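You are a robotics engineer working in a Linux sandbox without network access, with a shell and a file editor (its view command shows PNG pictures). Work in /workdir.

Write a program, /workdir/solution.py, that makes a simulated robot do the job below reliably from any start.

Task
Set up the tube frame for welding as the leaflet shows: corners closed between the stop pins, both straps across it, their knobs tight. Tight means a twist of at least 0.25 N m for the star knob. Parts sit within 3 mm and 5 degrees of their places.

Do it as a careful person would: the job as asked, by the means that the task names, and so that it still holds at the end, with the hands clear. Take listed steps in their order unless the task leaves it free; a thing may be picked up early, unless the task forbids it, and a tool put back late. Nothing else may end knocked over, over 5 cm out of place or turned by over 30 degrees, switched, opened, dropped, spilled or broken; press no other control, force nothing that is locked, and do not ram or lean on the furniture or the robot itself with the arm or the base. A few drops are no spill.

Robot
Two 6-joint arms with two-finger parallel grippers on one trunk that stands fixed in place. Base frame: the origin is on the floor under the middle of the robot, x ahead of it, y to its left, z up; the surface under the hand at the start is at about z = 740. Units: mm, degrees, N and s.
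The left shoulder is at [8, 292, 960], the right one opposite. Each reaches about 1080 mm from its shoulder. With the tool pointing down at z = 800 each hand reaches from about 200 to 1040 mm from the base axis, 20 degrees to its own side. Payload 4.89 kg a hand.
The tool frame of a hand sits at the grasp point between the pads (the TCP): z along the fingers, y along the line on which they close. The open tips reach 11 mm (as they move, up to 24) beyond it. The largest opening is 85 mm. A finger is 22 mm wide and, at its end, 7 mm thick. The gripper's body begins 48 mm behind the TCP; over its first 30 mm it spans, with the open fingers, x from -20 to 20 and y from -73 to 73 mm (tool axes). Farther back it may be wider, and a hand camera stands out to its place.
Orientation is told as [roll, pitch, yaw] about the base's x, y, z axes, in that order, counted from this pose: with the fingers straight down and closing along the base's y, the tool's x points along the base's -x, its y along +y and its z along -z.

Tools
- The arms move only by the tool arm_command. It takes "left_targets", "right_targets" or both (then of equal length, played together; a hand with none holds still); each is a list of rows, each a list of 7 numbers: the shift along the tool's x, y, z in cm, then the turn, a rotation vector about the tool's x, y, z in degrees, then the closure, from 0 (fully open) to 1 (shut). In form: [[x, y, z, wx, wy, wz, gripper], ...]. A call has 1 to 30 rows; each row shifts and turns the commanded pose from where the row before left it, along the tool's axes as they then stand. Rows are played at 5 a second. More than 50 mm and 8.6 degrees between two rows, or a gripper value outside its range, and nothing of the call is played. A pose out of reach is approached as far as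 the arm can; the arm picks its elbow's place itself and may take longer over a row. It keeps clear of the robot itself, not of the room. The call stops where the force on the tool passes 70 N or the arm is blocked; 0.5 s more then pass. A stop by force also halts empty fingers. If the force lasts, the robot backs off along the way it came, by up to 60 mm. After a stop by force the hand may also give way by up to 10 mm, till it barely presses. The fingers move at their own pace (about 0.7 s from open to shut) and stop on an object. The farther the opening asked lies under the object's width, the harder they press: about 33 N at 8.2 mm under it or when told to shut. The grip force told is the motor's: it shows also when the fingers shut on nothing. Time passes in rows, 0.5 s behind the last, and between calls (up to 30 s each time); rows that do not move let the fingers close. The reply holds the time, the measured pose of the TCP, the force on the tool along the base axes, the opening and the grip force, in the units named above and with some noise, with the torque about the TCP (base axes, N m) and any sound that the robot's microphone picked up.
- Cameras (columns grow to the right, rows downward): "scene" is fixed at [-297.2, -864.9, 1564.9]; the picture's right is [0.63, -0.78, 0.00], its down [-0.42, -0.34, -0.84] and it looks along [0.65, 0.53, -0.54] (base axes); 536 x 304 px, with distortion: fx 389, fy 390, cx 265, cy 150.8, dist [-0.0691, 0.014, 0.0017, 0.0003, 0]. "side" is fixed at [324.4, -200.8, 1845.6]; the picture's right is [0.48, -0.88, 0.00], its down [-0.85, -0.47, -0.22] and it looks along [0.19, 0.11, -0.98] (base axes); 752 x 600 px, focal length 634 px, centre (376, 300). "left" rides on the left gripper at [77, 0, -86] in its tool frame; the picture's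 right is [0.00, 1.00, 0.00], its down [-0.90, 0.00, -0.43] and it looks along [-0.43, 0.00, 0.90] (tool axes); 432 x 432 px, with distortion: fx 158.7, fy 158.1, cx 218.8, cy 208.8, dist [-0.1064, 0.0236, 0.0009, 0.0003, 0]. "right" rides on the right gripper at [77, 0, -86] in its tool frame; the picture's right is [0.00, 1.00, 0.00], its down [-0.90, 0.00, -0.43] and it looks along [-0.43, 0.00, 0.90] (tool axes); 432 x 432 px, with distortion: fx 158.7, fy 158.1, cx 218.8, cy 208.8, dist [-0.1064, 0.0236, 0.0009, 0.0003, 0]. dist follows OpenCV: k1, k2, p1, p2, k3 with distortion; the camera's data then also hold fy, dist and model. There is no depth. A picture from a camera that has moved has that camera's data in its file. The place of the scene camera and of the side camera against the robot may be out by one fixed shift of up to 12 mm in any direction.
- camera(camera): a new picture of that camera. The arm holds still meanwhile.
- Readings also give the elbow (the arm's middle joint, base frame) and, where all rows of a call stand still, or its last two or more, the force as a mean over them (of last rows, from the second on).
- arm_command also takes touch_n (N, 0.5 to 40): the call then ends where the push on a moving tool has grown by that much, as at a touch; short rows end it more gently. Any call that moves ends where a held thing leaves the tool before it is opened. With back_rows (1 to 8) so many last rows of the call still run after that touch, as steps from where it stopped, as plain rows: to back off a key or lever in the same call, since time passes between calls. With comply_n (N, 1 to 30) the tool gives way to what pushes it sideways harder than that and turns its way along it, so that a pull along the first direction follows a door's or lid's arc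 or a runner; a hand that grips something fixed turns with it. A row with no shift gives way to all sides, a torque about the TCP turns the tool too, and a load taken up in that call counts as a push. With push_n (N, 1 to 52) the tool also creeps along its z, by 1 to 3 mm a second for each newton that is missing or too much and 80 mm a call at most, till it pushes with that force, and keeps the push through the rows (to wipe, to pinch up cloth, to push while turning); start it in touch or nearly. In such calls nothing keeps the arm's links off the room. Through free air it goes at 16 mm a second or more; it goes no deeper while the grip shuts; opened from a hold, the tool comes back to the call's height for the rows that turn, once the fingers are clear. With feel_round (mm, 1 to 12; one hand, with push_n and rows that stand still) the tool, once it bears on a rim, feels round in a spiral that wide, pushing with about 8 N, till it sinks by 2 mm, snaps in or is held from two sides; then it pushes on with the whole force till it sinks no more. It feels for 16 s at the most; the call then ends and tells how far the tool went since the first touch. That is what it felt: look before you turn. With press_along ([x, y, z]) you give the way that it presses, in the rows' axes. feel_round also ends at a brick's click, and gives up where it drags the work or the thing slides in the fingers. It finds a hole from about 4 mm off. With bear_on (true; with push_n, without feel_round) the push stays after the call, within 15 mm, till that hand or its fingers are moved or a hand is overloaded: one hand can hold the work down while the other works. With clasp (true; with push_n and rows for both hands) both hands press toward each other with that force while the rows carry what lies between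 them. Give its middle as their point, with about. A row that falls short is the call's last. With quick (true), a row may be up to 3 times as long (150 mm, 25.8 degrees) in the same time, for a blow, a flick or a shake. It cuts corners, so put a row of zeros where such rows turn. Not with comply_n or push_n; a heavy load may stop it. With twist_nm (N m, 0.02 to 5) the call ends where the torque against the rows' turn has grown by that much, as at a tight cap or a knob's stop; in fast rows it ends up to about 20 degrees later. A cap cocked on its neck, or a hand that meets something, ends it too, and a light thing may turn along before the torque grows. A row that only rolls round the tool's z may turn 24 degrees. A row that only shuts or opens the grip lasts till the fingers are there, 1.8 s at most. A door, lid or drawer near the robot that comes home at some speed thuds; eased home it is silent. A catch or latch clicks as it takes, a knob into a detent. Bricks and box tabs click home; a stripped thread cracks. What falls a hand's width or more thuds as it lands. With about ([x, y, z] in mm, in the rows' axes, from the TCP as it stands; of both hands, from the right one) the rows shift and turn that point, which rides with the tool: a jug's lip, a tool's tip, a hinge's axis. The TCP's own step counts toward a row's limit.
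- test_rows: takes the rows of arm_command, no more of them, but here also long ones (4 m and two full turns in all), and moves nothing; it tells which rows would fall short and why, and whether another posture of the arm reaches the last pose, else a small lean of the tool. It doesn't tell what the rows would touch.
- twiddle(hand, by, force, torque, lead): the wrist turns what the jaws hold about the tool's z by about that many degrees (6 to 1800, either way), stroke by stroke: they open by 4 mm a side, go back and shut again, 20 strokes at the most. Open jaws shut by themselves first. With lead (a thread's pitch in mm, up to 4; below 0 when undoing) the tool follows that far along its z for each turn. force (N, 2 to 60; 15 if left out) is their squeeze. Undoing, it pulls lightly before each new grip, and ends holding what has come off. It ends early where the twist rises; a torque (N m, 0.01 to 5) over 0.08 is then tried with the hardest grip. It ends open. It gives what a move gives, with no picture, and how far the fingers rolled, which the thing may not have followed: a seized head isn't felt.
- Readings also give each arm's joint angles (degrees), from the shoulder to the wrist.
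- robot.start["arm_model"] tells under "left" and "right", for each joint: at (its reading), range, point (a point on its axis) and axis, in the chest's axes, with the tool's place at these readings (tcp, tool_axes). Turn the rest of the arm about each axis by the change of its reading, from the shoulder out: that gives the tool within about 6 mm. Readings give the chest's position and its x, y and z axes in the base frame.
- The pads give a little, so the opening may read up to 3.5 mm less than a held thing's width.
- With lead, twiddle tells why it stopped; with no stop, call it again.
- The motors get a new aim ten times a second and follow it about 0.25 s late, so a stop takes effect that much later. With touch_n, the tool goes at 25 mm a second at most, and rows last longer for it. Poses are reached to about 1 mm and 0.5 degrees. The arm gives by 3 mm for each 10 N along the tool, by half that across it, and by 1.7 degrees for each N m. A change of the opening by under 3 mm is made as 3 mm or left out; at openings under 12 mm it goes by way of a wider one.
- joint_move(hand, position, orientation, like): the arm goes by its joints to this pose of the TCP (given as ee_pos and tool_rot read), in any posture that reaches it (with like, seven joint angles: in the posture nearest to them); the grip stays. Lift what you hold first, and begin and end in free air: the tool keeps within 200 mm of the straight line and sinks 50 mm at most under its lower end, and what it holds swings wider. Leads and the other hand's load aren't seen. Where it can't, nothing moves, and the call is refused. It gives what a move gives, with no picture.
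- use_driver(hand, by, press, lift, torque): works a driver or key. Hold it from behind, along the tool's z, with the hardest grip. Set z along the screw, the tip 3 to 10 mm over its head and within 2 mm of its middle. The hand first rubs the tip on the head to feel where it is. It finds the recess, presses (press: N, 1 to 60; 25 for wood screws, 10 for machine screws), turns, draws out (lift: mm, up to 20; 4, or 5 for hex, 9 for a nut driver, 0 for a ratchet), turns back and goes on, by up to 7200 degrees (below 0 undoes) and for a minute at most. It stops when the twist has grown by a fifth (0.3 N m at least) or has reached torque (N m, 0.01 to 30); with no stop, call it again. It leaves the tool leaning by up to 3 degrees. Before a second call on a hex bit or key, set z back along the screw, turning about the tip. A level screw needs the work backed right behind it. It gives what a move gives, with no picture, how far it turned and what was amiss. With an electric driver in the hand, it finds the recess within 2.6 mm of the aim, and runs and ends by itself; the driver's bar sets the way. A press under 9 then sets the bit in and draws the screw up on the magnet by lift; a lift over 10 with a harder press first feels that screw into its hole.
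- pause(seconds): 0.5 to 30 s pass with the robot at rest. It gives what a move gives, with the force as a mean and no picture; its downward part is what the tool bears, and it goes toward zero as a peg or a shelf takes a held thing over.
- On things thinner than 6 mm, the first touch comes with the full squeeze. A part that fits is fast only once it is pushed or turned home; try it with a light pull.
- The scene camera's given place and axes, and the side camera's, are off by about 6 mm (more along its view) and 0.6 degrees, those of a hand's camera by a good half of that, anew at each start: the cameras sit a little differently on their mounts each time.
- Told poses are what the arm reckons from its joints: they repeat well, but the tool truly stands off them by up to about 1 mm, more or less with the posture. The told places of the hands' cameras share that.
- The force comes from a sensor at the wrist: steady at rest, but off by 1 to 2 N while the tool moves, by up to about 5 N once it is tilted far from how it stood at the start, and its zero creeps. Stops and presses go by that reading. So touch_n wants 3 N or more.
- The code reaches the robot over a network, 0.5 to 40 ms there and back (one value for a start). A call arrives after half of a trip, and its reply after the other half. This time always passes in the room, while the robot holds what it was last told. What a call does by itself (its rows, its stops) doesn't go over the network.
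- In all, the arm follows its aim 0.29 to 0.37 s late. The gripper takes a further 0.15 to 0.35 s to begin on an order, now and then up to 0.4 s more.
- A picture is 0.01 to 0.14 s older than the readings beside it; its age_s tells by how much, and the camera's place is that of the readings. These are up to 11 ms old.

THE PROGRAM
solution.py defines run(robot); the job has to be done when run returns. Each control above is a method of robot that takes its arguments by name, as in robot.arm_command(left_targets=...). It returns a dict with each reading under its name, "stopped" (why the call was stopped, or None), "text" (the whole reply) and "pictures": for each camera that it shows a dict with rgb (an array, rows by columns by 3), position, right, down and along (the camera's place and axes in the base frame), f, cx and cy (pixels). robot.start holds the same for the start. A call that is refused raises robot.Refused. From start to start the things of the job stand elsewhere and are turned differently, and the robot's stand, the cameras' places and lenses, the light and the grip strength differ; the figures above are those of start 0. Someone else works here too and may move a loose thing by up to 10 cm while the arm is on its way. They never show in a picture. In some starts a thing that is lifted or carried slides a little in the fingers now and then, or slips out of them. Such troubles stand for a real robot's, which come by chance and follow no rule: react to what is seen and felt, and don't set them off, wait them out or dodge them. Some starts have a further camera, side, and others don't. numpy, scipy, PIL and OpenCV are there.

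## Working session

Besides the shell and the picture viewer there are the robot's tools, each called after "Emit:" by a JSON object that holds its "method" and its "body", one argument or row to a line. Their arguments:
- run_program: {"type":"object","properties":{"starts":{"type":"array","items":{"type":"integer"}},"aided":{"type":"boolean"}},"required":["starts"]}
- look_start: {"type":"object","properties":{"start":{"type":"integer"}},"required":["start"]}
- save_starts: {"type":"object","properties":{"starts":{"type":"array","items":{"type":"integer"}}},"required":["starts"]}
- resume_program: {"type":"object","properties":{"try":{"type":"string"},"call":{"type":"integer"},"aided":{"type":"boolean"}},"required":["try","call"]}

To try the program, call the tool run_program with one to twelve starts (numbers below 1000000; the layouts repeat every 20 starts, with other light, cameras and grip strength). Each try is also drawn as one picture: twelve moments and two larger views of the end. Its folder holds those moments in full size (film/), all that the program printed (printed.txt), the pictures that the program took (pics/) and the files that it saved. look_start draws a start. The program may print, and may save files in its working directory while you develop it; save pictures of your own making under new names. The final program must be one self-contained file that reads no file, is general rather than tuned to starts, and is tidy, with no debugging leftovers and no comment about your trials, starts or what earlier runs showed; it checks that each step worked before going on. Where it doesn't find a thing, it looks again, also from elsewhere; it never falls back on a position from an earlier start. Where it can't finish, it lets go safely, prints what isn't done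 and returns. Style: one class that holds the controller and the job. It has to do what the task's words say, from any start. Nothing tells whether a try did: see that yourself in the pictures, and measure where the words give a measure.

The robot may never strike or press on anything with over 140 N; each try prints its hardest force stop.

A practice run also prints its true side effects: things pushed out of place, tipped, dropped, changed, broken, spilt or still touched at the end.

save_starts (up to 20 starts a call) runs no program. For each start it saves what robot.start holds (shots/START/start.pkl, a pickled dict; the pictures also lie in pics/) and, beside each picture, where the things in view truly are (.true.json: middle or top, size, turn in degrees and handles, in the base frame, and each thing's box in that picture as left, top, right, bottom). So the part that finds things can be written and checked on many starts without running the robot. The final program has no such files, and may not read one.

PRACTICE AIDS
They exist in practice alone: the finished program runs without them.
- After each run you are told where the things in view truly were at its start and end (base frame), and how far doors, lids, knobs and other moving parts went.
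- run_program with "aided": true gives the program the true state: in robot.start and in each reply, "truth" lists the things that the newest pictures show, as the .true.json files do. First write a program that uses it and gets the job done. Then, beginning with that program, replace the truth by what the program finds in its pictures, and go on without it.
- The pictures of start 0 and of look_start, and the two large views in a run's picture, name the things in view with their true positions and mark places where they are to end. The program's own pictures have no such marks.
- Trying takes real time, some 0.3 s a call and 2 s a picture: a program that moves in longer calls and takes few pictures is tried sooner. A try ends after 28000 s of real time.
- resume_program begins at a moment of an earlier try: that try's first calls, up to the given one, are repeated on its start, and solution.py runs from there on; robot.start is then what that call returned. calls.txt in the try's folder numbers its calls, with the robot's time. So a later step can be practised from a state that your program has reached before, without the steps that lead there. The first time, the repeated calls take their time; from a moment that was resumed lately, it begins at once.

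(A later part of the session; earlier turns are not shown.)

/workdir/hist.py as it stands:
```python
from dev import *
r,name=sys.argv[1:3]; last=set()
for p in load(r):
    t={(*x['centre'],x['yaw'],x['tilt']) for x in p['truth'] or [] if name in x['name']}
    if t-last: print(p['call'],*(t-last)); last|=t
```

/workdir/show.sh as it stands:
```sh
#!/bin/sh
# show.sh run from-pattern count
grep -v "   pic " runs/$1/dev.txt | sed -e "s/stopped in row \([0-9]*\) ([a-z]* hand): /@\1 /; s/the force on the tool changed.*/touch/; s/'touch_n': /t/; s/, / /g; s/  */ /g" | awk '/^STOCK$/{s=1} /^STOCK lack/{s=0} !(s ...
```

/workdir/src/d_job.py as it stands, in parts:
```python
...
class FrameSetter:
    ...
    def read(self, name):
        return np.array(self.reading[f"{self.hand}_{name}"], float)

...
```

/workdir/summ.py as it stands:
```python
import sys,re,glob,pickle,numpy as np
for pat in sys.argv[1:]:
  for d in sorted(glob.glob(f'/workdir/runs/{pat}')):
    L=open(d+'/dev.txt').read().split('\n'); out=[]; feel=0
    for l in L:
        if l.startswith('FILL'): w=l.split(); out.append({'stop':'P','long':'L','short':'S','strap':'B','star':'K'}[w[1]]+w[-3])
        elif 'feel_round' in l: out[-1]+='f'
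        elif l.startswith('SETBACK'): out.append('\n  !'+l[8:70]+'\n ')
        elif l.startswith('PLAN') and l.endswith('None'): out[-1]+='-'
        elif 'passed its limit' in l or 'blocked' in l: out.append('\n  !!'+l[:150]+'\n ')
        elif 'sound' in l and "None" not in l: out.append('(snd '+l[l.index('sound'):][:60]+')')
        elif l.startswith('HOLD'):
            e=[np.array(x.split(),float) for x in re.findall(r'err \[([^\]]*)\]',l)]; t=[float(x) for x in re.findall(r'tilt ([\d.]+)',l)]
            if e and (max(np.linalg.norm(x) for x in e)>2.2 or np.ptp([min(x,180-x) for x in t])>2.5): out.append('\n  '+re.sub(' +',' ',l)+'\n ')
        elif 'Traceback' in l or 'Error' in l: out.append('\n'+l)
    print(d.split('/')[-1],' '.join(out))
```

Emit:
{"method": "run_program", "body": {
  "starts": [5,9,12,1,2,4,6,7],
  "aided": true
}}

```text
start 5: the program ran to its end; ended at 953 s after 327 calls; force stops 0; side effects: none; picture: runs/014_start5/film.png
truly, at the start (base frame, mm): stop pin middle [475.0, -382.0, 766.0], turned -90.0 degrees; stop pin middle [475.0, -440.0, 766.0], turned -90.0 degrees; stop pin middle [475.0, -498.0, 766.0], turned -90.0 degrees; stop pin middle [535.0, -382.0, 766.0], turned -90.0 degrees; stop pin middle [535.0, -440.0, 766.0], turned -90.0 degrees; stop pin middle [535.0, -498.0, 766.0], turned -90.0 degrees; long mitered tube middle [622.0, 101.0, 752.0], turned -1.0 degrees; short mitered tube middle [530.0, 245.0, 752.0], turned 175.0 degrees; long mitered tube middle [555.0, 161.0, 752.0], turned -4.0 degrees; short mitered tube middle [588.0, 356.0, 752.0], turned -145.0 degrees; clamp strap middle [618.0, -381.0, 745.0], turned -92.0 degrees; clamp strap middle [673.0, -418.0, 745.0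], turned -96.0 degrees; star knob middle [756.0, -340.0, 751.0], turned -93.0 degrees; star knob middle [735.0, -443.0, 751.0], turned 118.0 degrees; leaflet middle [904.0, -144.0, 873.0], turned -87.0 degrees
truly, at the end (base frame, mm): stop pin middle [615.0, 10.0, 776.0], turned -54.0 degrees; stop pin middle [715.0, -240.0, 776.0], turned -70.0 degrees; stop pin middle [515.0, -240.0, 776.0], turned -60.0 degrees; stop pin middle [715.0, -40.0, 776.0], turned -72.0 degrees; stop pin middle [515.0, -40.0, 776.0], turned -41.0 degrees; stop pin middle [615.0, -290.0, 776.0], turned -69.0 degrees; long mitered tube middle [690.0, -141.0, 784.0], turned 90.0 degrees; short mitered tube middle [616.0, -264.0, 784.0], turned 0.0 degrees; long mitered tube middle [541.0, -141.0, 784.0], turned -90.0 degrees; short mitered tube middle [616.0, -16.0, 784.0], turned -180.0 degrees; clamp strap middle [615.0, -90.0, 802.0], turned -180.0 degrees; clamp strap middle [615.0, -190.0, 802.0], turned 179.0 degrees; star knob middle [615.0, -90.0, 818.0], turned -30.0 degrees; star knob middle [615.0, -190.0, 818.0], turned 74.0 degrees
Placing a star knob: the fingers did not close on the star knob.
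The frame is set up and both knobs are tight.

start 9: the program ran to its end; ended at 595 s after 339 calls; force stops 0; side effects: none; picture: runs/014_start9/film.png
truly, at the start (base frame, mm): stop pin middle [525.0, -232.0, 766.0], turned -90.0 degrees; stop pin middle [525.0, -290.0, 766.0], turned -90.0 degrees; stop pin middle [525.0, -348.0, 766.0], turned -90.0 degrees; stop pin middle [585.0, -232.0, 766.0], turned -90.0 degrees; stop pin middle [585.0, -290.0, 766.0], turned -90.0 degrees; stop pin middle [585.0, -348.0, 766.0], turned -90.0 degrees; long mitered tube middle [591.0, 222.0, 752.0], turned -9.0 degrees; short mitered tube middle [675.0, 395.0, 752.0], turned -179.0 degrees; long mitered tube middle [597.0, 317.0, 752.0], turned 1.0 degrees; short mitered tube middle [577.0, 460.0, 752.0], turned -3.0 degrees; clamp strap middle [656.0, -321.0, 745.0], turned -79.0 degrees; clamp strap middle [728.0, -244.0, 745.0], turned -92.0 degrees; star knob middle [804.0, -244.0, 751.0], turned -75.0 degrees; star knob middle [910.0, -238.0, 751.0], turned -36.0 degrees
truly, at the end (base frame, mm): stop pin middle [665.0, 160.0, 776.0], turned -73.0 degrees; stop pin middle [765.0, -90.0, 776.0], turned -71.0 degrees; stop pin middle [565.0, -90.0, 776.0], turned -64.0 degrees; stop pin middle [765.0, 110.0, 776.0], turned -72.0 degrees; stop pin middle [565.0, 110.0, 776.0], turned -56.0 degrees; stop pin middle [665.0, -140.0, 776.0], turned -69.0 degrees; long mitered tube middle [740.0, 11.0, 784.0], turned 90.0 degrees; short mitered tube middle [675.0, 395.0, 752.0], turned -179.0 degrees; long mitered tube middle [654.0, 225.0, 752.0], turned 0.0 degrees; short mitered tube middle [577.0, 460.0, 752.0], turned -3.0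 degrees; clamp strap middle [656.0, -321.0, 745.0], turned -79.0 degrees; clamp strap middle [728.0, -244.0, 745.0], turned -92.0 degrees; star knob middle [804.0, -244.0, 751.0], turned -75.0 degrees; star knob middle [910.0, -238.0, 751.0], turned -36.0 degrees
Placing a long tube: the long tube slipped out of the fingers.
Giving up: a long tube could not be placed.
Not done: the long tube at (-74, 0) on the plate.
Not done: the short tube at (0, -124) on the plate.
Not done: the short tube at (0, 124) on the plate.
Not done: the strap at (0, 50) on the plate.
Not done: the strap at (0, -50) on the plate.
Not done: the star knob at (0, 50) on the plate.
Not done: the star knob at (0, -50) on the plate.

start 12: the program ran to its end; ended at 898 s after 309 calls; force stops 0; side effects: none; picture: runs/014_start12/film.png
truly, at the start (base frame, mm): stop pin middle [525.0, -332.0, 766.0], turned -90.0 degrees; stop pin middle [525.0, -390.0, 766.0], turned -90.0 degrees; stop pin middle [525.0, -448.0, 766.0], turned -90.0 degrees; stop pin middle [585.0, -332.0, 766.0], turned -90.0 degrees; stop pin middle [585.0, -390.0, 766.0], turned -90.0 degrees; stop pin middle [585.0, -448.0, 766.0], turned -90.0 degrees; long mitered tube middle [647.0, 124.0, 752.0], turned 3.0 degrees; short mitered tube middle [590.0, 268.0, 752.0], turned -178.0 degrees; long mitered tube middle [674.0, 192.0, 752.0], turned 8.0 degrees; short mitered tube middle [566.0, 364.0, 752.0], turned -5.0 degrees; clamp strap middle [662.0, -347.0, 745.0], turned -78.0 degrees; clamp strap middle [735.0, -381.0, 745.0], turned -85.0 degrees; star knob middle [805.0, -316.0, 751.0], turned -124.0 degrees; star knob middle [823.0, -439.0, 751.0], turned 25.0 degrees
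truly, at the end (base frame, mm): stop pin middle [665.0, 60.0, 776.0], turned -54.0 degrees; stop pin middle [765.0, -190.0, 776.0], turned -78.0 degrees; stop pin middle [565.0, -190.0, 776.0], turned -53.0 degrees; stop pin middle [765.0, 10.0, 776.0], turned -75.0 degrees; stop pin middle [565.0, 10.0, 776.0], turned -54.0 degrees; stop pin middle [665.0, -240.0, 776.0], turned -77.0 degrees; long mitered tube middle [740.0, -90.0, 784.0], turned 90.0 degrees; short mitered tube middle [665.0, -214.0, 784.0], turned 0.0 degrees; long mitered tube middle [591.0, -90.0, 784.0], turned -90.0 degrees; short mitered tube middle [665.0, 34.0, 784.0], turned -180.0 degrees; clamp strap middle [665.0, -40.0, 802.0], turned -1.0 degrees; clamp strap middle [665.0, -140.0, 802.0], turned 0.0 degrees; star knob middle [665.0, -40.0, 818.0], turned -89.0 degrees; star knob middle [665.0, -140.0, 818.0], turned -37.0 degrees
The frame is set up and both knobs are tight.

start 1: the program ran to its end; ended at 955 s after 345 calls; force stops 0; side effects: none; picture: runs/014_start1/film.png
truly, at the start (base frame, mm): stop pin middle [625.0, -282.0, 766.0], turned -90.0 degrees; stop pin middle [625.0, -340.0, 766.0], turned -90.0 degrees; stop pin middle [625.0, -398.0, 766.0], turned -90.0 degrees; stop pin middle [685.0, -282.0, 766.0], turned -90.0 degrees; stop pin middle [685.0, -340.0, 766.0], turned -90.0 degrees; stop pin middle [685.0, -398.0, 766.0], turned -90.0 degrees; long mitered tube middle [717.0, 171.0, 752.0], turned -7.0 degrees; short mitered tube middle [666.0, 309.0, 752.0], turned 178.0 degrees; long mitered tube middle [760.0, 246.0, 752.0], turned -5.0 degrees; short mitered tube middle [876.0, 354.0, 752.0], turned -173.0 degrees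; clamp strap middle [758.0, -334.0, 745.0], turned -84.0 degrees; clamp strap middle [818.0, -348.0, 745.0], turned -93.0 degrees; star knob middle [934.0, -272.0, 751.0], turned -62.0 degrees; star knob middle [902.0, -372.0, 751.0], turned -73.0 degrees
truly, at the end (base frame, mm): stop pin middle [765.0, 110.0, 776.0], turned -68.0 degrees; stop pin middle [865.0, -140.0, 776.0], turned -88.0 degrees; stop pin middle [665.0, -140.0, 776.0], turned -58.0 degrees; stop pin middle [865.0, 60.0, 776.0], turned -71.0 degrees; stop pin middle [664.0, 60.0, 776.0], turned -56.0 degrees; stop pin middle [765.0, -190.0, 776.0], turned -74.0 degrees; long mitered tube middle [840.0, -40.0, 784.0], turned 90.0 degrees; short mitered tube middle [765.0, -164.0, 784.0], turned 0.0 degrees; long mitered tube middle [691.0, -40.0, 784.0], turned -90.0 degrees; short mitered tube middle [766.0, 84.0, 784.0], turned 180.0 degrees; clamp strap middle [765.0, 10.0, 802.0], turned -180.0 degrees; clamp strap middle [765.0, -90.0, 802.0], turned -180.0 degrees; star knob middle [765.0, 10.0, 818.0], turned -32.0 degrees; star knob middle [765.0, -90.0, 818.0], turned -94.0 degrees
Placing a long tube: the long tube is not seen in the fingers as it should be.
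Placing a long tube: the long tube is not seen in its place.
The frame is set up and both knobs are tight.

start 2: the program ran to its end; ended at 939 s after 333 calls; force stops 0; side effects: none; picture: runs/014_start2/film.png
truly, at the start (base frame, mm): stop pin middle [475.0, -232.0, 766.0], turned -90.0 degrees; stop pin middle [475.0, -290.0, 766.0], turned -90.0 degrees; stop pin middle [475.0, -348.0, 766.0], turned -90.0 degrees; stop pin middle [535.0, -232.0, 766.0], turned -90.0 degrees; stop pin middle [535.0, -290.0, 766.0], turned -90.0 degrees; stop pin middle [535.0, -348.0, 766.0], turned -90.0 degrees; long mitered tube middle [538.0, 234.0, 752.0], turned 6.0 degrees; short mitered tube middle [585.0, 358.0, 752.0], turned 178.0 degrees; long mitered tube middle [629.0, 305.0, 752.0], turned 2.0 degrees; short mitered tube middle [475.0, 494.0, 752.0], turned -52.0 degrees; clamp strap middle [612.0, -313.0, 745.0], turned -88.0 degrees; clamp strap middle [677.0, -327.0, 745.0], turned -90.0 degrees; star knob middle [815.0, -175.0, 751.0], turned -79.0 degrees; star knob middle [848.0, -297.0, 751.0], turned -11.0 degrees; leaflet middle [904.0, 85.0, 873.0], turned -84.0 degrees
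truly, at the end (base frame, mm): stop pin middle [615.0, 160.0, 776.0], turned -76.0 degrees; stop pin middle [715.0, -90.0, 776.0], turned -75.0 degrees; stop pin middle [515.0, -90.0, 776.0], turned -63.0 degrees; stop pin middle [715.0, 110.0, 776.0], turned -71.0 degrees; stop pin middle [515.0, 110.0, 776.0], turned -56.0 degrees; stop pin middle [615.0, -140.0, 776.0], turned -71.0 degrees; long mitered tube middle [690.0, 10.0, 784.0], turned 90.0 degrees; short mitered tube middle [615.0, -114.0, 784.0], turned 0.0 degrees; long mitered tube middle [540.0, 10.0, 784.0], turned -90.0 degrees; short mitered tube middle [616.0, 134.0, 784.0], turned 180.0 degrees; clamp strap middle [615.0, 60.0, 802.0], turned 180.0 degrees; clamp strap middle [615.0, -40.0, 802.0], turned 180.0 degrees; star knob middle [615.0, 60.0, 818.0], turned -93.0 degrees; star knob middle [615.0, -40.0, 818.0], turned 28.0 degrees
Placing a short tube: the fingers did not close on the short tube.
The frame is set up and both knobs are tight.

start 4: the program ran to its end; ended at 928 s after 320 calls; force stops 0; side effects: none; picture: runs/014_start4/film.png
truly, at the start (base frame, mm): stop pin middle [525.0, -382.0, 766.0], turned -90.0 degrees; stop pin middle [525.0, -440.0, 766.0], turned -90.0 degrees; stop pin middle [525.0, -498.0, 766.0], turned -90.0 degrees; stop pin middle [585.0, -382.0, 766.0], turned -90.0 degrees; stop pin middle [585.0, -440.0, 766.0], turned -90.0 degrees; stop pin middle [585.0, -498.0, 766.0], turned -90.0 degrees; long mitered tube middle [685.0, 69.0, 752.0], turned -11.0 degrees; short mitered tube middle [570.0, 221.0, 752.0], turned 167.0 degrees; long mitered tube middle [583.0, 153.0, 752.0], turned 0.0 degrees; short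 mitered tube middle [691.0, 353.0, 752.0], turned 160.0 degrees; clamp strap middle [657.0, -453.0, 745.0], turned -92.0 degrees; clamp strap middle [712.0, -458.0, 745.0], turned -95.0 degrees; star knob middle [791.0, -350.0, 751.0], turned 154.0 degrees; star knob middle [805.0, -459.0, 751.0], turned -62.0 degrees
truly, at the end (base frame, mm): stop pin middle [665.0, 10.0, 776.0], turned -57.0 degrees; stop pin middle [765.0, -240.0, 776.0], turned -75.0 degrees; stop pin middle [565.0, -240.0, 776.0], turned -72.0 degrees; stop pin middle [765.0, -40.0, 776.0], turned -69.0 degrees; stop pin middle [565.0, -40.0, 776.0], turned -51.0 degrees; stop pin middle [665.0, -290.0, 776.0], turned -69.0 degrees; long mitered tube middle [591.0, -140.0, 784.0], turned -90.0 degrees; short mitered tube middle [665.0, -265.0, 784.0], turned 0.0 degrees; long mitered tube middle [740.0, -140.0, 784.0], turned 90.0 degrees; short mitered tube middle [665.0, -16.0, 784.0], turned 180.0 degrees; clamp strap middle [665.0, -90.0, 802.0], turned 0.0 degrees; clamp strap middle [665.0, -190.0, 802.0], turned 180.0 degrees; star knob middle [665.0, -90.0, 818.0], turned 148.0 degrees; star knob middle [665.0, -190.0, 818.0], turned -95.0 degrees
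Placing a strap: the strap is not seen in its place.
Placing a strap: the strap is not seen in its place.
The frame is set up and both knobs are tight.

start 6: the program ran to its end; ended at 946 s after 338 calls; force stops 0; side effects: none; picture: runs/014_start6/film.png
truly, at the start (base frame, mm): stop pin middle [525.0, -282.0, 766.0], turned -90.0 degrees; stop pin middle [525.0, -340.0, 766.0], turned -90.0 degrees; stop pin middle [525.0, -398.0, 766.0], turned -90.0 degrees; stop pin middle [585.0, -282.0, 766.0], turned -90.0 degrees; stop pin middle [585.0, -340.0, 766.0], turned -90.0 degrees; stop pin middle [585.0, -398.0, 766.0], turned -90.0 degrees; long mitered tube middle [684.0, 187.0, 752.0], turned 6.0 degrees; short mitered tube middle [600.0, 310.0, 752.0], turned -180.0 degrees; long mitered tube middle [598.0, 259.0, 752.0], turned 2.0 degrees; short mitered tube middle [563.0, 436.0, 752.0], turned 68.0 degrees; clamp strap middle [665.0, -294.0, 745.0], turned -99.0 degrees; clamp strap middle [728.0, -360.0, 745.0], turned -90.0 degrees; star knob middle [803.0, -305.0, 751.0], turned 105.0 degrees; star knob middle [903.0, -318.0, 751.0], turned -8.0 degrees
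truly, at the end (base frame, mm): stop pin middle [665.0, 110.0, 776.0], turned -59.0 degrees; stop pin middle [765.0, -140.0, 776.0], turned -86.0 degrees; stop pin middle [565.0, -140.0, 776.0], turned -66.0 degrees; stop pin middle [765.0, 60.0, 776.0], turned -73.0 degrees; stop pin middle [565.0, 60.0, 776.0], turned -51.0 degrees; stop pin middle [665.0, -190.0, 776.0], turned -76.0 degrees; long mitered tube middle [740.0, -40.0, 784.0], turned 90.0 degrees; short mitered tube middle [665.0, -164.0, 784.0], turned 0.0 degrees; long mitered tube middle [590.0, -40.0, 784.0], turned -90.0 degrees; short mitered tube middle [665.0, 85.0, 784.0], turned -180.0 degrees; clamp strap middle [665.0, 10.0, 802.0], turned 179.0 degrees; clamp strap middle [665.0, -90.0, 802.0], turned 180.0 degrees; star knob middle [665.0, 10.0, 818.0], turned 149.0 degrees; star knob middle [665.0, -90.0, 818.0], turned -36.0 degrees
Placing a short tube: the short tube slipped out of the fingers.
The frame is set up and both knobs are tight.

start 7: the program ran to its end; ended at 889 s after 313 calls; force stops 0; side effects: none; picture: runs/014_start7/film.png
truly, at the start (base frame, mm): stop pin middle [575.0, -282.0, 766.0], turned -90.0 degrees; stop pin middle [575.0, -340.0, 766.0], turned -90.0 degrees; stop pin middle [575.0, -398.0, 766.0], turned -90.0 degrees; stop pin middle [635.0, -282.0, 766.0], turned -90.0 degrees; stop pin middle [635.0, -340.0, 766.0], turned -90.0 degrees; stop pin middle [635.0, -398.0, 766.0], turned -90.0 degrees; long mitered tube middle [727.0, 180.0, 752.0], turned -1.0 degrees; short mitered tube middle [693.0, 335.0, 752.0], turned 176.0 degrees; long mitered tube middle [756.0, 262.0, 752.0], turned -1.0 degrees;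 short mitered tube middle [655.0, 450.0, 752.0], turned -43.0 degrees; clamp strap middle [730.0, -374.0, 745.0], turned -88.0 degrees; clamp strap middle [775.0, -340.0, 745.0], turned -90.0 degrees; star knob middle [933.0, -238.0, 751.0], turned -46.0 degrees; star knob middle [864.0, -357.0, 751.0], turned 90.0 degrees
truly, at the end (base frame, mm): stop pin middle [715.0, 110.0, 776.0], turned -62.0 degrees; stop pin middle [815.0, -140.0, 776.0], turned -85.0 degrees; stop pin middle [615.0, -140.0, 776.0], turned -59.0 degrees; stop pin middle [815.0, 60.0, 776.0], turned -76.0 degrees; stop pin middle [615.0, 60.0, 776.0], turned -56.0 degrees; stop pin middle [715.0, -190.0, 776.0], turned -71.0 degrees; long mitered tube middle [790.0, -40.0, 784.0], turned 90.0 degrees; short mitered tube middle [715.0, -164.0, 784.0], turned 0.0 degrees; long mitered tube middle [640.0, -40.0, 784.0], turned -90.0 degrees; short mitered tube middle [716.0, 84.0, 784.0], turned 180.0 degrees; clamp strap middle [715.0, -90.0, 802.0], turned 180.0 degrees; clamp strap middle [715.0, 10.0, 802.0], turned 180.0 degrees; star knob middle [715.0, -90.0, 818.0], turned 123.0 degrees; star knob middle [715.0, 10.0, 818.0], turned 90.0 degrees
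The frame is set up and both knobs are tight.
```

```bash
cd /workdir && python summ.py '014_*' | cut -c1-220; grep -H "gaps \[[0-9]" runs/014_*/dev.txt | sed 's/.dev.txt:STOCK lacking//; s/runs.014_//' | paste - - -
```

```text
014_start1 P52f P67 P83f P98 P114f P129 L151 L169 
  HOLD long tube guess err [100.21 -10.83 -0.5 ] yaw -6.0 tilt 0 tilt 0.1 => chosen err [100.23 -10.86 -0.5 ] tilt 0.1
  
  HOLD long tube guess err [ 1.87 -99.96 26.3 ] yaw -89.0 tilt 14 tilt 0.5 => chosen err [ 1.87 -99.96 26.3 ] tilt 0.5
  
  !the long tube is not seen in the fingers as it should be
  L195 
  !the long tube is not seen in its place
  S217 S234 B256f B271f K292 K315
014_start12 P52f P67f P82f P97f P112f P127 L149 L164 S179 S196 B218f B235f K256 K279
014_start2 P52f P67 P83 P99 P115f P130 L152 L167 
  HOLD long tube guess err [-0.56 -0.8 3.61] yaw -90.0 tilt 0 tilt 0.2 => chosen err [-0.82 -0.53 1.52] tilt 0.4
  S184 S201 
  !the fingers did not close on the short tube
  S216 
  HOLD short tube guess err [0.34 0.22 2.36] yaw -180.0 tilt 3 tilt 0.1 => chosen err [ 0.26 -0.04 -0.1 ] tilt 3.6
  B237f B253f K274 K297 
  HOLD star knob guess err [-0.36 1. 2.04] yaw 60.0 tilt 1 tilt 0.3 => chosen err [-0.09 1.15 0.33] tilt 2.2
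 f
014_start4 P52f P67f P82 P98f P113 P129f L150 L166 S183 S200 B224f 
  !the strap is not seen in its place
  B245f 
  !the strap is not seen in its place
  K267 K290
014_start5 P52f P67 P83 P99 P115 P131f L152 L167 S182 S199 B222f B239f K260 K283 
  !the fingers did not close on the star knob
  K297
014_start6 P52f P67f P82 P98f P113 P129f L150 L165 S180 S203 
  !the short tube slipped out of the fingers
  S225 B247f B264f K285 K308
014_start7 P52 P68f P83f P98 P114 P130 L151 L168 S184 S200 B223f B239f K260 K283
014_start9 P52 
  HOLD stop pin guess err [ 0.22 -0.44 3.27] yaw -73.0 tilt 0 tilt 0.1 => chosen err [-0.61 -1.04 3.27] tilt 0.1
 f P70 P86 
  HOLD stop pin guess err [ 0.04 -0.24 7.27] yaw -57.0 tilt 0 tilt 0.3 => chosen err [0.01 0.27 0.93] tilt 1.5
 f P101 P117 P133f L154 L169 
  !the long tube slipped out of the fingers
  L186--- L205--- L224--- L243--- L262--- L281--- L300--- L319---
start1 [] gaps [0.2, 0.8, 0.4, 0.8]	start1 [] gaps [0.1, 0.8, 0.3, 0.8]	start1 [] gaps [0.1, 0.7, 0.3, 0.8]
start12 [] gaps [0.4, 0.6, 0.0, 0.5]	start12 [] gaps [0.3, 0.2, 0.0, 0.2]	start12 [] gaps [0.2, 0.2, 0.0, 0.3]
start2 [] gaps [0.8, 0.6, 0.8, 0.6]	start2 [] gaps [0.8, 0.7, 0.7, 0.7]	start2 [] gaps [0.8, 0.8, 0.8, 0.7]
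start4 [] gaps [1.2, 0.4, 1.2, 0.1]	start4 [] gaps [1.2, 0.0, 1.2, 0.1]	start4 [] gaps [1.1, 0.0, 1.2, 0.0]
start4 [] gaps [1.3, 0.3, 1.3, 0.0]	start5 [] gaps [0.2, 0.5, 0.1, 0.5]	start5 [] gaps [0.2, 0.4, 0.0, 0.5]
start5 [] gaps [0.1, 0.0]	start5 [] gaps [0.2, 0.3, 0.1, 0.3]	start6 [] gaps [0.1, 0.0]
start6 [] gaps [0.9, 0.9, 0.1, 1.0]	start6 [] gaps [0.7, 0.7, 0.0, 0.8]	start6 [] gaps [0.7, 0.7, 0.0, 0.7]
start7 [] gaps [0.1, 1.1, 0.4, 1.2]	start7 [] gaps [0.2, 1.0, 0.1, 1.0]	start7 [] gaps [0.2, 1.0, 0.2, 0.9]
```

```bash
cd /workdir && python hist.py 014_start9 long; ./show.sh 014_start9 "after call 169" 40 | grep -E "PLAN|left the|HOLD|SEARCH"; echo; ./show.sh 014_start1 "after call 169" 62 | grep -vE "^ c .*op 85" | cut -c1-150; ./show.sh 014_start4 "after call 224" 60 | grep -B1 SETBACK
```

```text
3 (597.0, 317.0, 752.0, 1.0, 0) (591.0, 222.0, 752.0, -9.0, 0)
161 (591.0, 223.0, 753.0, -9.0, 0)
163 (741.0, 11.0, 829.0, 90.0, 1)
169 (740.0, 11.0, 784.0, 90.0, 0)
177 (597.0, 317.0, 753.0, 1.0, 0)
182 (597.0, 284.0, 752.0, 1.0, 90)
195 (597.0, 284.0, 753.0, 1.0, 90)
201 (633.0, 225.0, 752.0, 0.0, 90)
214 (633.0, 226.0, 753.0, 0.0, 90)
220 (654.0, 228.0, 752.0, 0.0, 90)
233 (654.0, 229.0, 753.0, 0.0, 90)
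239 (654.0, 225.0, 752.0, 0.0, 90)
252 (654.0, 227.0, 753.0, 0.0, 90)
258 (652.0, 228.0, 752.0, 0.0, 90)
277 (655.0, 225.0, 752.0, 0.0, 90)
290 (655.0, 225.0, 753.0, 1.0, 90)
309 (654.0, 228.0, 753.0, 0.0, 90)
PLAN 0.0s ('left' 9.1 array([ 0. 0. 14.94]) [(0.0 1.0) (0.0 -90.0)] [36 36])
HOLD long tube guess err [ 0.76 -0.19 -0.31] yaw 1.0 tilt 0 tilt 0.0 => chosen err [ 0.48 -0.1 -0.31] tilt 0.0
 c 178 t325 l [597.1 303.4 823.6] [0.1 -0.1 -2.8] F [0.8 -0.3 -0.4] T [0.05 0.12 0.01] op 0.0 @5 the held thing left the tool; the comman 
 SEARCH long tube [596.54 283.94 752.69] yaw 0.8 tilt 90.0 R e0.85 c0.79 n125 | err [-0.46 -0.06 0.69] yaw 1.0 tilt 90
PLAN 0.0s None
PLAN 0.1s None
PLAN 0.1s None
PLAN 0.1s ('left' 15.9 array([ 0. 19.94 0. ]) [(0.0 1.0) (52.0 -0.0)] [36 36])
HOLD long tube guess err [-0.28 0.06 -0.31] yaw 1.0 tilt 90 tilt 89.6 => chosen err [-0.45 0.28 -0.31] tilt 89.6

FILL long tube [-74.3 0. ] after call 169 cpu 55
PLAN 0.0s ('left' 8.8 array([ 0. 0. 14.94]) [(0.0 -5.0) (0.0 -90.0)] [36 36])
 c 170 t309 r [500.8 -559.7 1031.2] [-0.1 0.1 0.4] F [0.3 0.3 -0.1] T [-0.06 0.07 0.0] op 36.5 
 c 171 t314 l [760.1 245.6 854.1] [0.0 0.0 -5.1] F [-0.2 0.5 1.5] T [-0.08 -0.02 0.03] op 36.5 
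 fit long tube [760.24 245.49 752.5 ] yaw -5.2 tilt 0.0 R e0.92 c0.94 n40 | err [ 0.24 -0.51 0.5 ] yaw -5.0 tilt 0
 c 173 t315 l [760.1 245.6 795.8] [0.0 0.0 -5.1] F [-0.5 0.3 0.9] T [-0.03 -0.06 0.02] op 36.5 
 c 174 t316 l {t8} [760.2 245.9 774.3] [0.0 0.0 -5.1] F [0.2 0.7 0.7] T [-0.11 0.04 0.03] op 36.5 
 c 175 t318 l {t8} [759.7 245.1 767.5] [0.0 0.0 -5.6] F [0.7 1.2 1.4] T [-0.1 0.09 0.05] op 36.5 
 c 176 t319 l [759.7 245.2 767.7] [0.1 -0.1 -5.8] F [0.7 1.7 2.0] T [-0.07 0.24 -0.07] op 25.2 
 fit long tube [760.23 245.14 752.5 ] yaw -6.1 tilt 0.1 e0.37 c0.72 n24 | err [100.23 -10.86 -0.5 ] yaw -6.0 tilt 0
 fit long tube [760.32 245.09 752.5 ] yaw -6.2 tilt 0.1 e0.38 c0.71 n24 | err [100.32 -10.91 -0.5 ] yaw -6.0 tilt 0
HOLD long tube guess err [100.21 -10.83 -0.5 ] yaw -6.0 tilt 0 tilt 0.1 => chosen err [100.23 -10.86 -0.5 ] tilt 0.1
 c 178 t325 l [692.0 -39.5 845.5] [-0.4 0.2 -89.3] F [0.0 1.2 -0.2] T [0.07 -0.03 0.06] op 24.7 
 fit long tube [692.08 -39.99 830.3 ] yaw -89.9 tilt 0.5 e0.34 c0.69 n25 | err [ 2.08 -99.99 26.3 ] yaw -89.0 tilt 14
 fit long tube [691.78 -39.89 829.63] yaw -88.6 tilt 7.2 e0.16 c0.62 n26 | err [ 1.78 -99.89 25.63] yaw -89.0 tilt 14
HOLD long tube guess err [ 1.87 -99.96 26.3 ] yaw -89.0 tilt 14 tilt 0.5 => chosen err [ 1.87 -99.96 26.3 ] tilt 0.5
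SETBACK the long tube is not seen in the fingers as it should be
RECOVER after call 179
 c 180 t331 l [621.1 251.1 789.7] [0.0 0.7 -29.7] F [0.9 -1.1 3.8] T [0.24 0.26 0.07] op 24.7 
 c 181 t333 l {t4} [620.1 251.9 771.2] [0.2 -0.4 -29.7] F [0.0 0.6 -2.4] T [-0.17 -0.21 0.01] op 24.7 @6 touch
 c 182 t334 l [619.7 252.3 770.6] [-0.1 -1.4 -29.7] F [0.6 0.9 0.1] T [-0.12 0.1 0.02] op 49.7 
 c 183 t336 l [619.4 252.5 858.1] [-0.1 -1.4 -29.7] F [0.0 0.3 -0.4] T [-0.05 0.0 0.01] op 49.7 
STOCK
 SEARCH long tube [532.84 301.66 752.5 ] yaw 150.5 tilt 180.0 R e0.87 c0.84 n134 | err [ 0.84 -0.34 0.5 ] yaw -30.0 tilt 0
STOCK lacking [] gaps []
FILL long tube [-74.3 0. ] after call 195 cpu 59
PLAN 0.0s ('left' 7.2 array([ 0. 0. 14.94]) [(0.0 -29.0) (0.0 -90.0)] [36 36])
 c 196 t357 l [532.5 301.5 855.7] [0.0 0.2 -29.5] F [-0.5 0.5 1.4] T [-0.06 -0.04 0.02] op 36.0 
 fit long tube [532.67 301.67 752.5 ] yaw -29.5 tilt 0.0 R e0.88 c0.95 n40 | err [ 0.67 -0.33 0.5 ] yaw -30.0 tilt 0
 c 198 t358 l [532.8 301.3 795.1] [0.0 0.2 -29.5] F [-0.3 1.1 0.3] T [-0.16 -0.03 0.02] op 36.0 
 c 199 t360 l {t8} [532.8 301.7 774.5] [-0.2 -0.3 -29.5] F [-0.3 0.1 1.2] T [0.0 -0.03 0.03] op 36.0 
 c 200 t361 l {t8} [532.9 301.7 766.9] [0.0 0.2 -29.5] F [0.1 0.2 1.3] T [-0.03 0.03 0.03] op 36.0 
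 c 201 t363 l [532.8 301.7 767.0] [0.0 0.2 -29.5] F [-0.3 0.8 1.1] T [-0.12 0.07 0.03] op 24.7 
 fit long tube [532.05 301.52 752.5 ] yaw -29.5 tilt 0.0 e0.91 c0.76 n23 | err [ 0.05 0.52 -0.5 ] yaw -30.0 tilt 0
 fit long tube [531.9 301.63 752.5 ] yaw -29.4 tilt 0.0 e0.90 c0.76 n22 | err [-0.1 0.63 -0.5 ] yaw -30.0 tilt 0
HOLD long tube guess err [ 0.72 0.75 -0.5 ] yaw -30.0 tilt 0 tilt 0.0 => chosen err [ 0.05 0.52 -0.5 ] tilt 0.0
 c 203 t369 l [692.1 -40.5 844.6] [0.3 0.1 -89.9] F [-1.1 -0.1 -3.4] T [0.01 -0.15 0.02] op 24.7 
 fit long tube [691.81 -39.71 830.1 ] yaw -89.9 tilt 0.3 e0.80 c0.77 n22 | err [-0.19 0.29 0.1 ] yaw -90.0 tilt 0
 fit long tube [691.8 -39.35 830.14] yaw -89.9 tilt 0.6 e0.80 c0.78 n22 | err [-0.2 0.65 0.14] yaw -90.0 tilt 0
HOLD long tube guess err [-0.35 0.04 0.1 ] yaw -90.0 tilt 0 tilt 0.3 => chosen err [-0.19 0.29 0.1 ] tilt 0.3
 fit plate [765.08 -39.91 772.28] yaw 0.0 tilt 0.0 e0.95 c0.00 n161
 c 205 t371 l {t10} [694.4 -40.4 830.6] [-15.2 0.4 -90.0] F [0.0 -0.2 -3.2] T [0.03 -0.06 0.02] op 24.7 
 c 206 t374 l {t8} [691.3 -40.4 819.7] [-0.1 0.2 -89.9] F [0.3 0.1 -3.6] T [-0.02 0.06 0.01] op 24.7 
 c 207 t377 l {t12} [692.0 -40.6 799.0] [0.0 0.2 -89.9] F [-0.1 2.1 5.2] T [0.04 0.09 0.06] op 24.7 
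 c 208 t378 l [691.9 -40.6 799.0] [0.0 0.2 -90.0] F [0.1 0.1 0.7] T [-0.02 0.03 0.02] op 36.5 
 c 209 t380 l [691.3 -40.8 881.9] [0.0 0.2 -90.0] F [0.0 0.2 0.5] T [-0.02 0.0 0.0] op 36.5 
 fit long tube [692.69 -41.32 784.49] yaw -90.0 tilt 0.0 R e0.90 c0.98 n40 | err [ 0.69 -0.32 0.49] yaw -90.0 tilt 0
SETBACK the long tube is not seen in its place
RECOVER after call 210
 c 211 t382 l [691.1 -40.9 922.5] [0.0 0.2 -90.0] F [0.4 0.4 -0.2] T [-0.05 0.08 0.0] op 36.5 
STOCK
 SEARCH long tube [692.15 -40.71 784.49] yaw -89.9 tilt 0.0 R e0.88 c0.94 n140 | err [0.15 0.29 0.49] yaw -90.0 tilt 0
STOCK lacking [] gaps []
FILL short tube [ 0. -124.] after call 217 cpu 61
 c 238 t439 r [665.1 -90.4 875.1] [0.5 -0.1 -0.3] F [0.9 -0.1 -0.1] T [0.04 0.11 0.0] op 37.1 
SETBACK the strap is not seen in its place
--
 c 260 t491 r [664.6 -189.5 874.6] [-0.3 -1.9 -0.1] F [0.9 0.1 -0.6] T [-0.01 0.15 0.0] op 37.1 
SETBACK the strap is not seen in its place
```

```bash
cd /workdir && ./show.sh 014_start4 "after call 224" 34 | tail -23| cut -c1-150; ./show.sh 014_start9 "after call 186" 22 | tail -7; cat > es.py <<'E'
import sys,re,glob,collections,numpy as np
E=collections.defaultdict(list)
for pat in sys.argv[1:]:
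 for f in glob.glob(f'/workdir/runs/{pat}/dev.txt'):
  L=open(f).read().split('\n'); n=0
  for i,l in enumerate(L):
    if l.startswith('FILL'): n=0
    if l.startswith('HOLD'):
        e=[float(x) for x in re.findall(r' e([\d.]+) c',L[i-2]+L[i-1])]
        E[l[5:l.index(' guess')],min(n,1)].append(max(e or [0])); n+=1
for k in sorted(E): print(k,len(E[k]),np.sort(E[k])[:10],np.median(E[k]))
E
python es.py '012*' '014*'
```

```text
 fit strap [665.72 -89.84 837.45] yaw 0.0 tilt 0.3 e0.97 c0.76 n36 | err [ 0.72 1.16 -0.55] yaw 0.0 tilt 0
 fit strap [665.71 -89.86 837.47] yaw 0.1 tilt 0.5 e0.97 c0.76 n36 | err [ 0.71 1.14 -0.53] yaw 0.0 tilt 0
HOLD strap guess err [ 0.9 1.69 -0.55] yaw 0.0 tilt 0 tilt 0.3 => chosen err [ 0.72 1.16 -0.55] tilt 0.3
 fit plate [ 665.18 -139.3 772.11] yaw -0.1 tilt 0.0 e0.96 c0.00 n210
 c 234 t426 r {t10} [665.2 -89.4 848.3] [0.2 0.3 0.0] F [0.8 -0.5 -3.3] T [0.06 0.12 0.04] op 25.9 
 c 235 t428 r {t10} [665.4 -88.8 842.2] [-0.3 0.2 -0.5] F [-0.3 -0.8 3.8] T [0.01 0.09 0.02] op 25.9 
 c 236 t436 r {'push_n': 30 'feel_round': 4} [664.7 -89.3 797.3] [0.5 -0.1 -0.3] F [0.7 0.4 -1.4] T [-0.04 -0.05 -0.06] op 25.6 @8 it sank and bears a
 c 237 t438 r [664.9 -89.3 798.4] [0.5 -0.1 -0.3] F [0.5 -0.3 0.0] T [0.04 0.1 0.01] op 37.1 
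 c 238 t439 r [665.1 -90.4 875.1] [0.5 -0.1 -0.3] F [0.9 -0.1 -0.1] T [0.04 0.11 0.0] op 37.1 
SETBACK the strap is not seen in its place
RECOVER after call 238
 c 239 t440 r [664.6 -90.3 915.0] [0.5 -0.1 -0.3] F [0.8 -0.2 -0.4] T [0.03 0.11 0.02] op 37.1 
 c 240 t443 r [674.4 9.6 911.3] [0.1 -0.2 0.2] F [1.1 0.0 0.2] T [0.01 0.16 0.01] op 85.1 
 c 242 t445 r [794.8 -90.5 911.9] [0.0 0.2 0.2] F [0.7 0.1 0.1] T [0.0 0.12 0.02] op 85.1 
 c 244 t448 r [674.1 -189.8 912.3] [-0.1 0.2 -0.3] F [1.0 0.4 -0.3] T [-0.04 0.17 0.0] op 85.1 
STOCK
 SEARCH strap [665.29 -89.25 801.75] yaw -0.4 tilt 0.0 R e0.85 c0.79 n132 | err [ 0.29 0.75 -0.25] yaw 0.0 tilt 0
STOCK lacking [] gaps [1.2 0.0 1.2 0.1]
FILL strap [ 0. -50.] after call 245 cpu 71
PLAN 0.0s ('right' 9.2 array([ 0. 0. 20.47]) [(0.0 85.0) (0.0 -0.0)] [37 37])
 c 246 t461 r [714.7 -457.2 842.4] [-0.1 0.0 84.8] F [0.9 0.0 0.2] T [0.0 0.11 0.04] op 36.8 
 fit strap [ 713.7 -457.12 744.76] yaw 84.6 tilt 0.0 R e0.99 c1.00 n44 | err [ 1.7 0.88 -0.24] yaw -95.0 tilt 0
 c 248 t463 r [713.7 -457.2 793.2] [-0.1 0.0 84.8] F [0.5 -0.2 0.3] T [0.05 0.09 0.03] op 36.8 
 c 196 t354 l [634.1 258.2 796.5] [-51.4 -0.2 -0.2] F [0.2 0.8 -5.0] T [-0.12 0.0 -0.03] op 25.2 
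 c 197 t356 l {t4} [633.3 258.3 774.6] [-52.3 -0.1 -0.2] F [-0.5 0.8 -5.2] T [-0.14 -0.04 0.07] op 25.2 
 c 198 t358 l [633.7 258.1 775.1] [-52.3 -0.1 -0.1] F [-0.3 0.1 1.8] T [-0.14 -0.01 0.03] op 50.8 
 c 199 t360 l [634.6 327.2 827.9] [-52.3 -0.1 -0.1] F [0.2 0.5 -1.5] T [-0.26 0.01 -0.05] op 50.4 
 c 200 t362 l [643.4 342.9 912.5] [0.0 0.0 0.0] F [1.1 -0.6 -1.2] T [0.08 0.15 -0.01] op 85.2 
 c 202 t365 l [763.7 243.1 911.3] [-0.1 0.0 0.0] F [1.0 0.4 -0.8] T [-0.08 0.13 -0.01] op 85.2 
 c 204 t367 l [643.2 143.5 912.2] [-0.1 0.0 0.0] F [1.0 -0.7 -0.3] T [0.11 0.15 0.0] op 85.2 
('long tube', 0) 33 [0.38 0.67 0.69 0.69 0.69 0.71 0.71 0.71 0.72 0.73] 0.81
('long tube', 1) 24 [0.34 0.7  0.71 0.71 0.73 0.75 0.76 0.77 0.78 0.8 ] 0.81
('short tube', 0) 28 [0.71 0.73 0.74 0.82 0.84 0.86 0.86 0.87 0.87 0.88] 0.92
('short tube', 1) 24 [0.76 0.8  0.83 0.85 0.85 0.87 0.87 0.88 0.89 0.92] 0.925
('star knob', 0) 19 [0.64 0.66 0.71 0.72 0.74 0.74 0.76 0.8  0.84 0.85] 0.85
('star knob', 1) 19 [0.73 0.74 0.77 0.77 0.8  0.81 0.82 0.85 0.85 0.86] 0.86
('stop pin', 0) 75 [0.44 0.44 0.44 0.47 0.47 0.48 0.51 0.51 0.51 0.52] 0.78
('stop pin', 1) 72 [0.66 0.66 0.67 0.68 0.7  0.71 0.71 0.72 0.74 0.74] 0.83
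('strap', 0) 23 [0.9  0.91 0.92 0.93 0.95 0.96 0.96 0.96 0.96 0.96] 0.98
('strap', 1) 21 [0.93 0.96 0.97 0.97 0.97 0.98 0.98 0.99 0.99 0.99] 0.99
```

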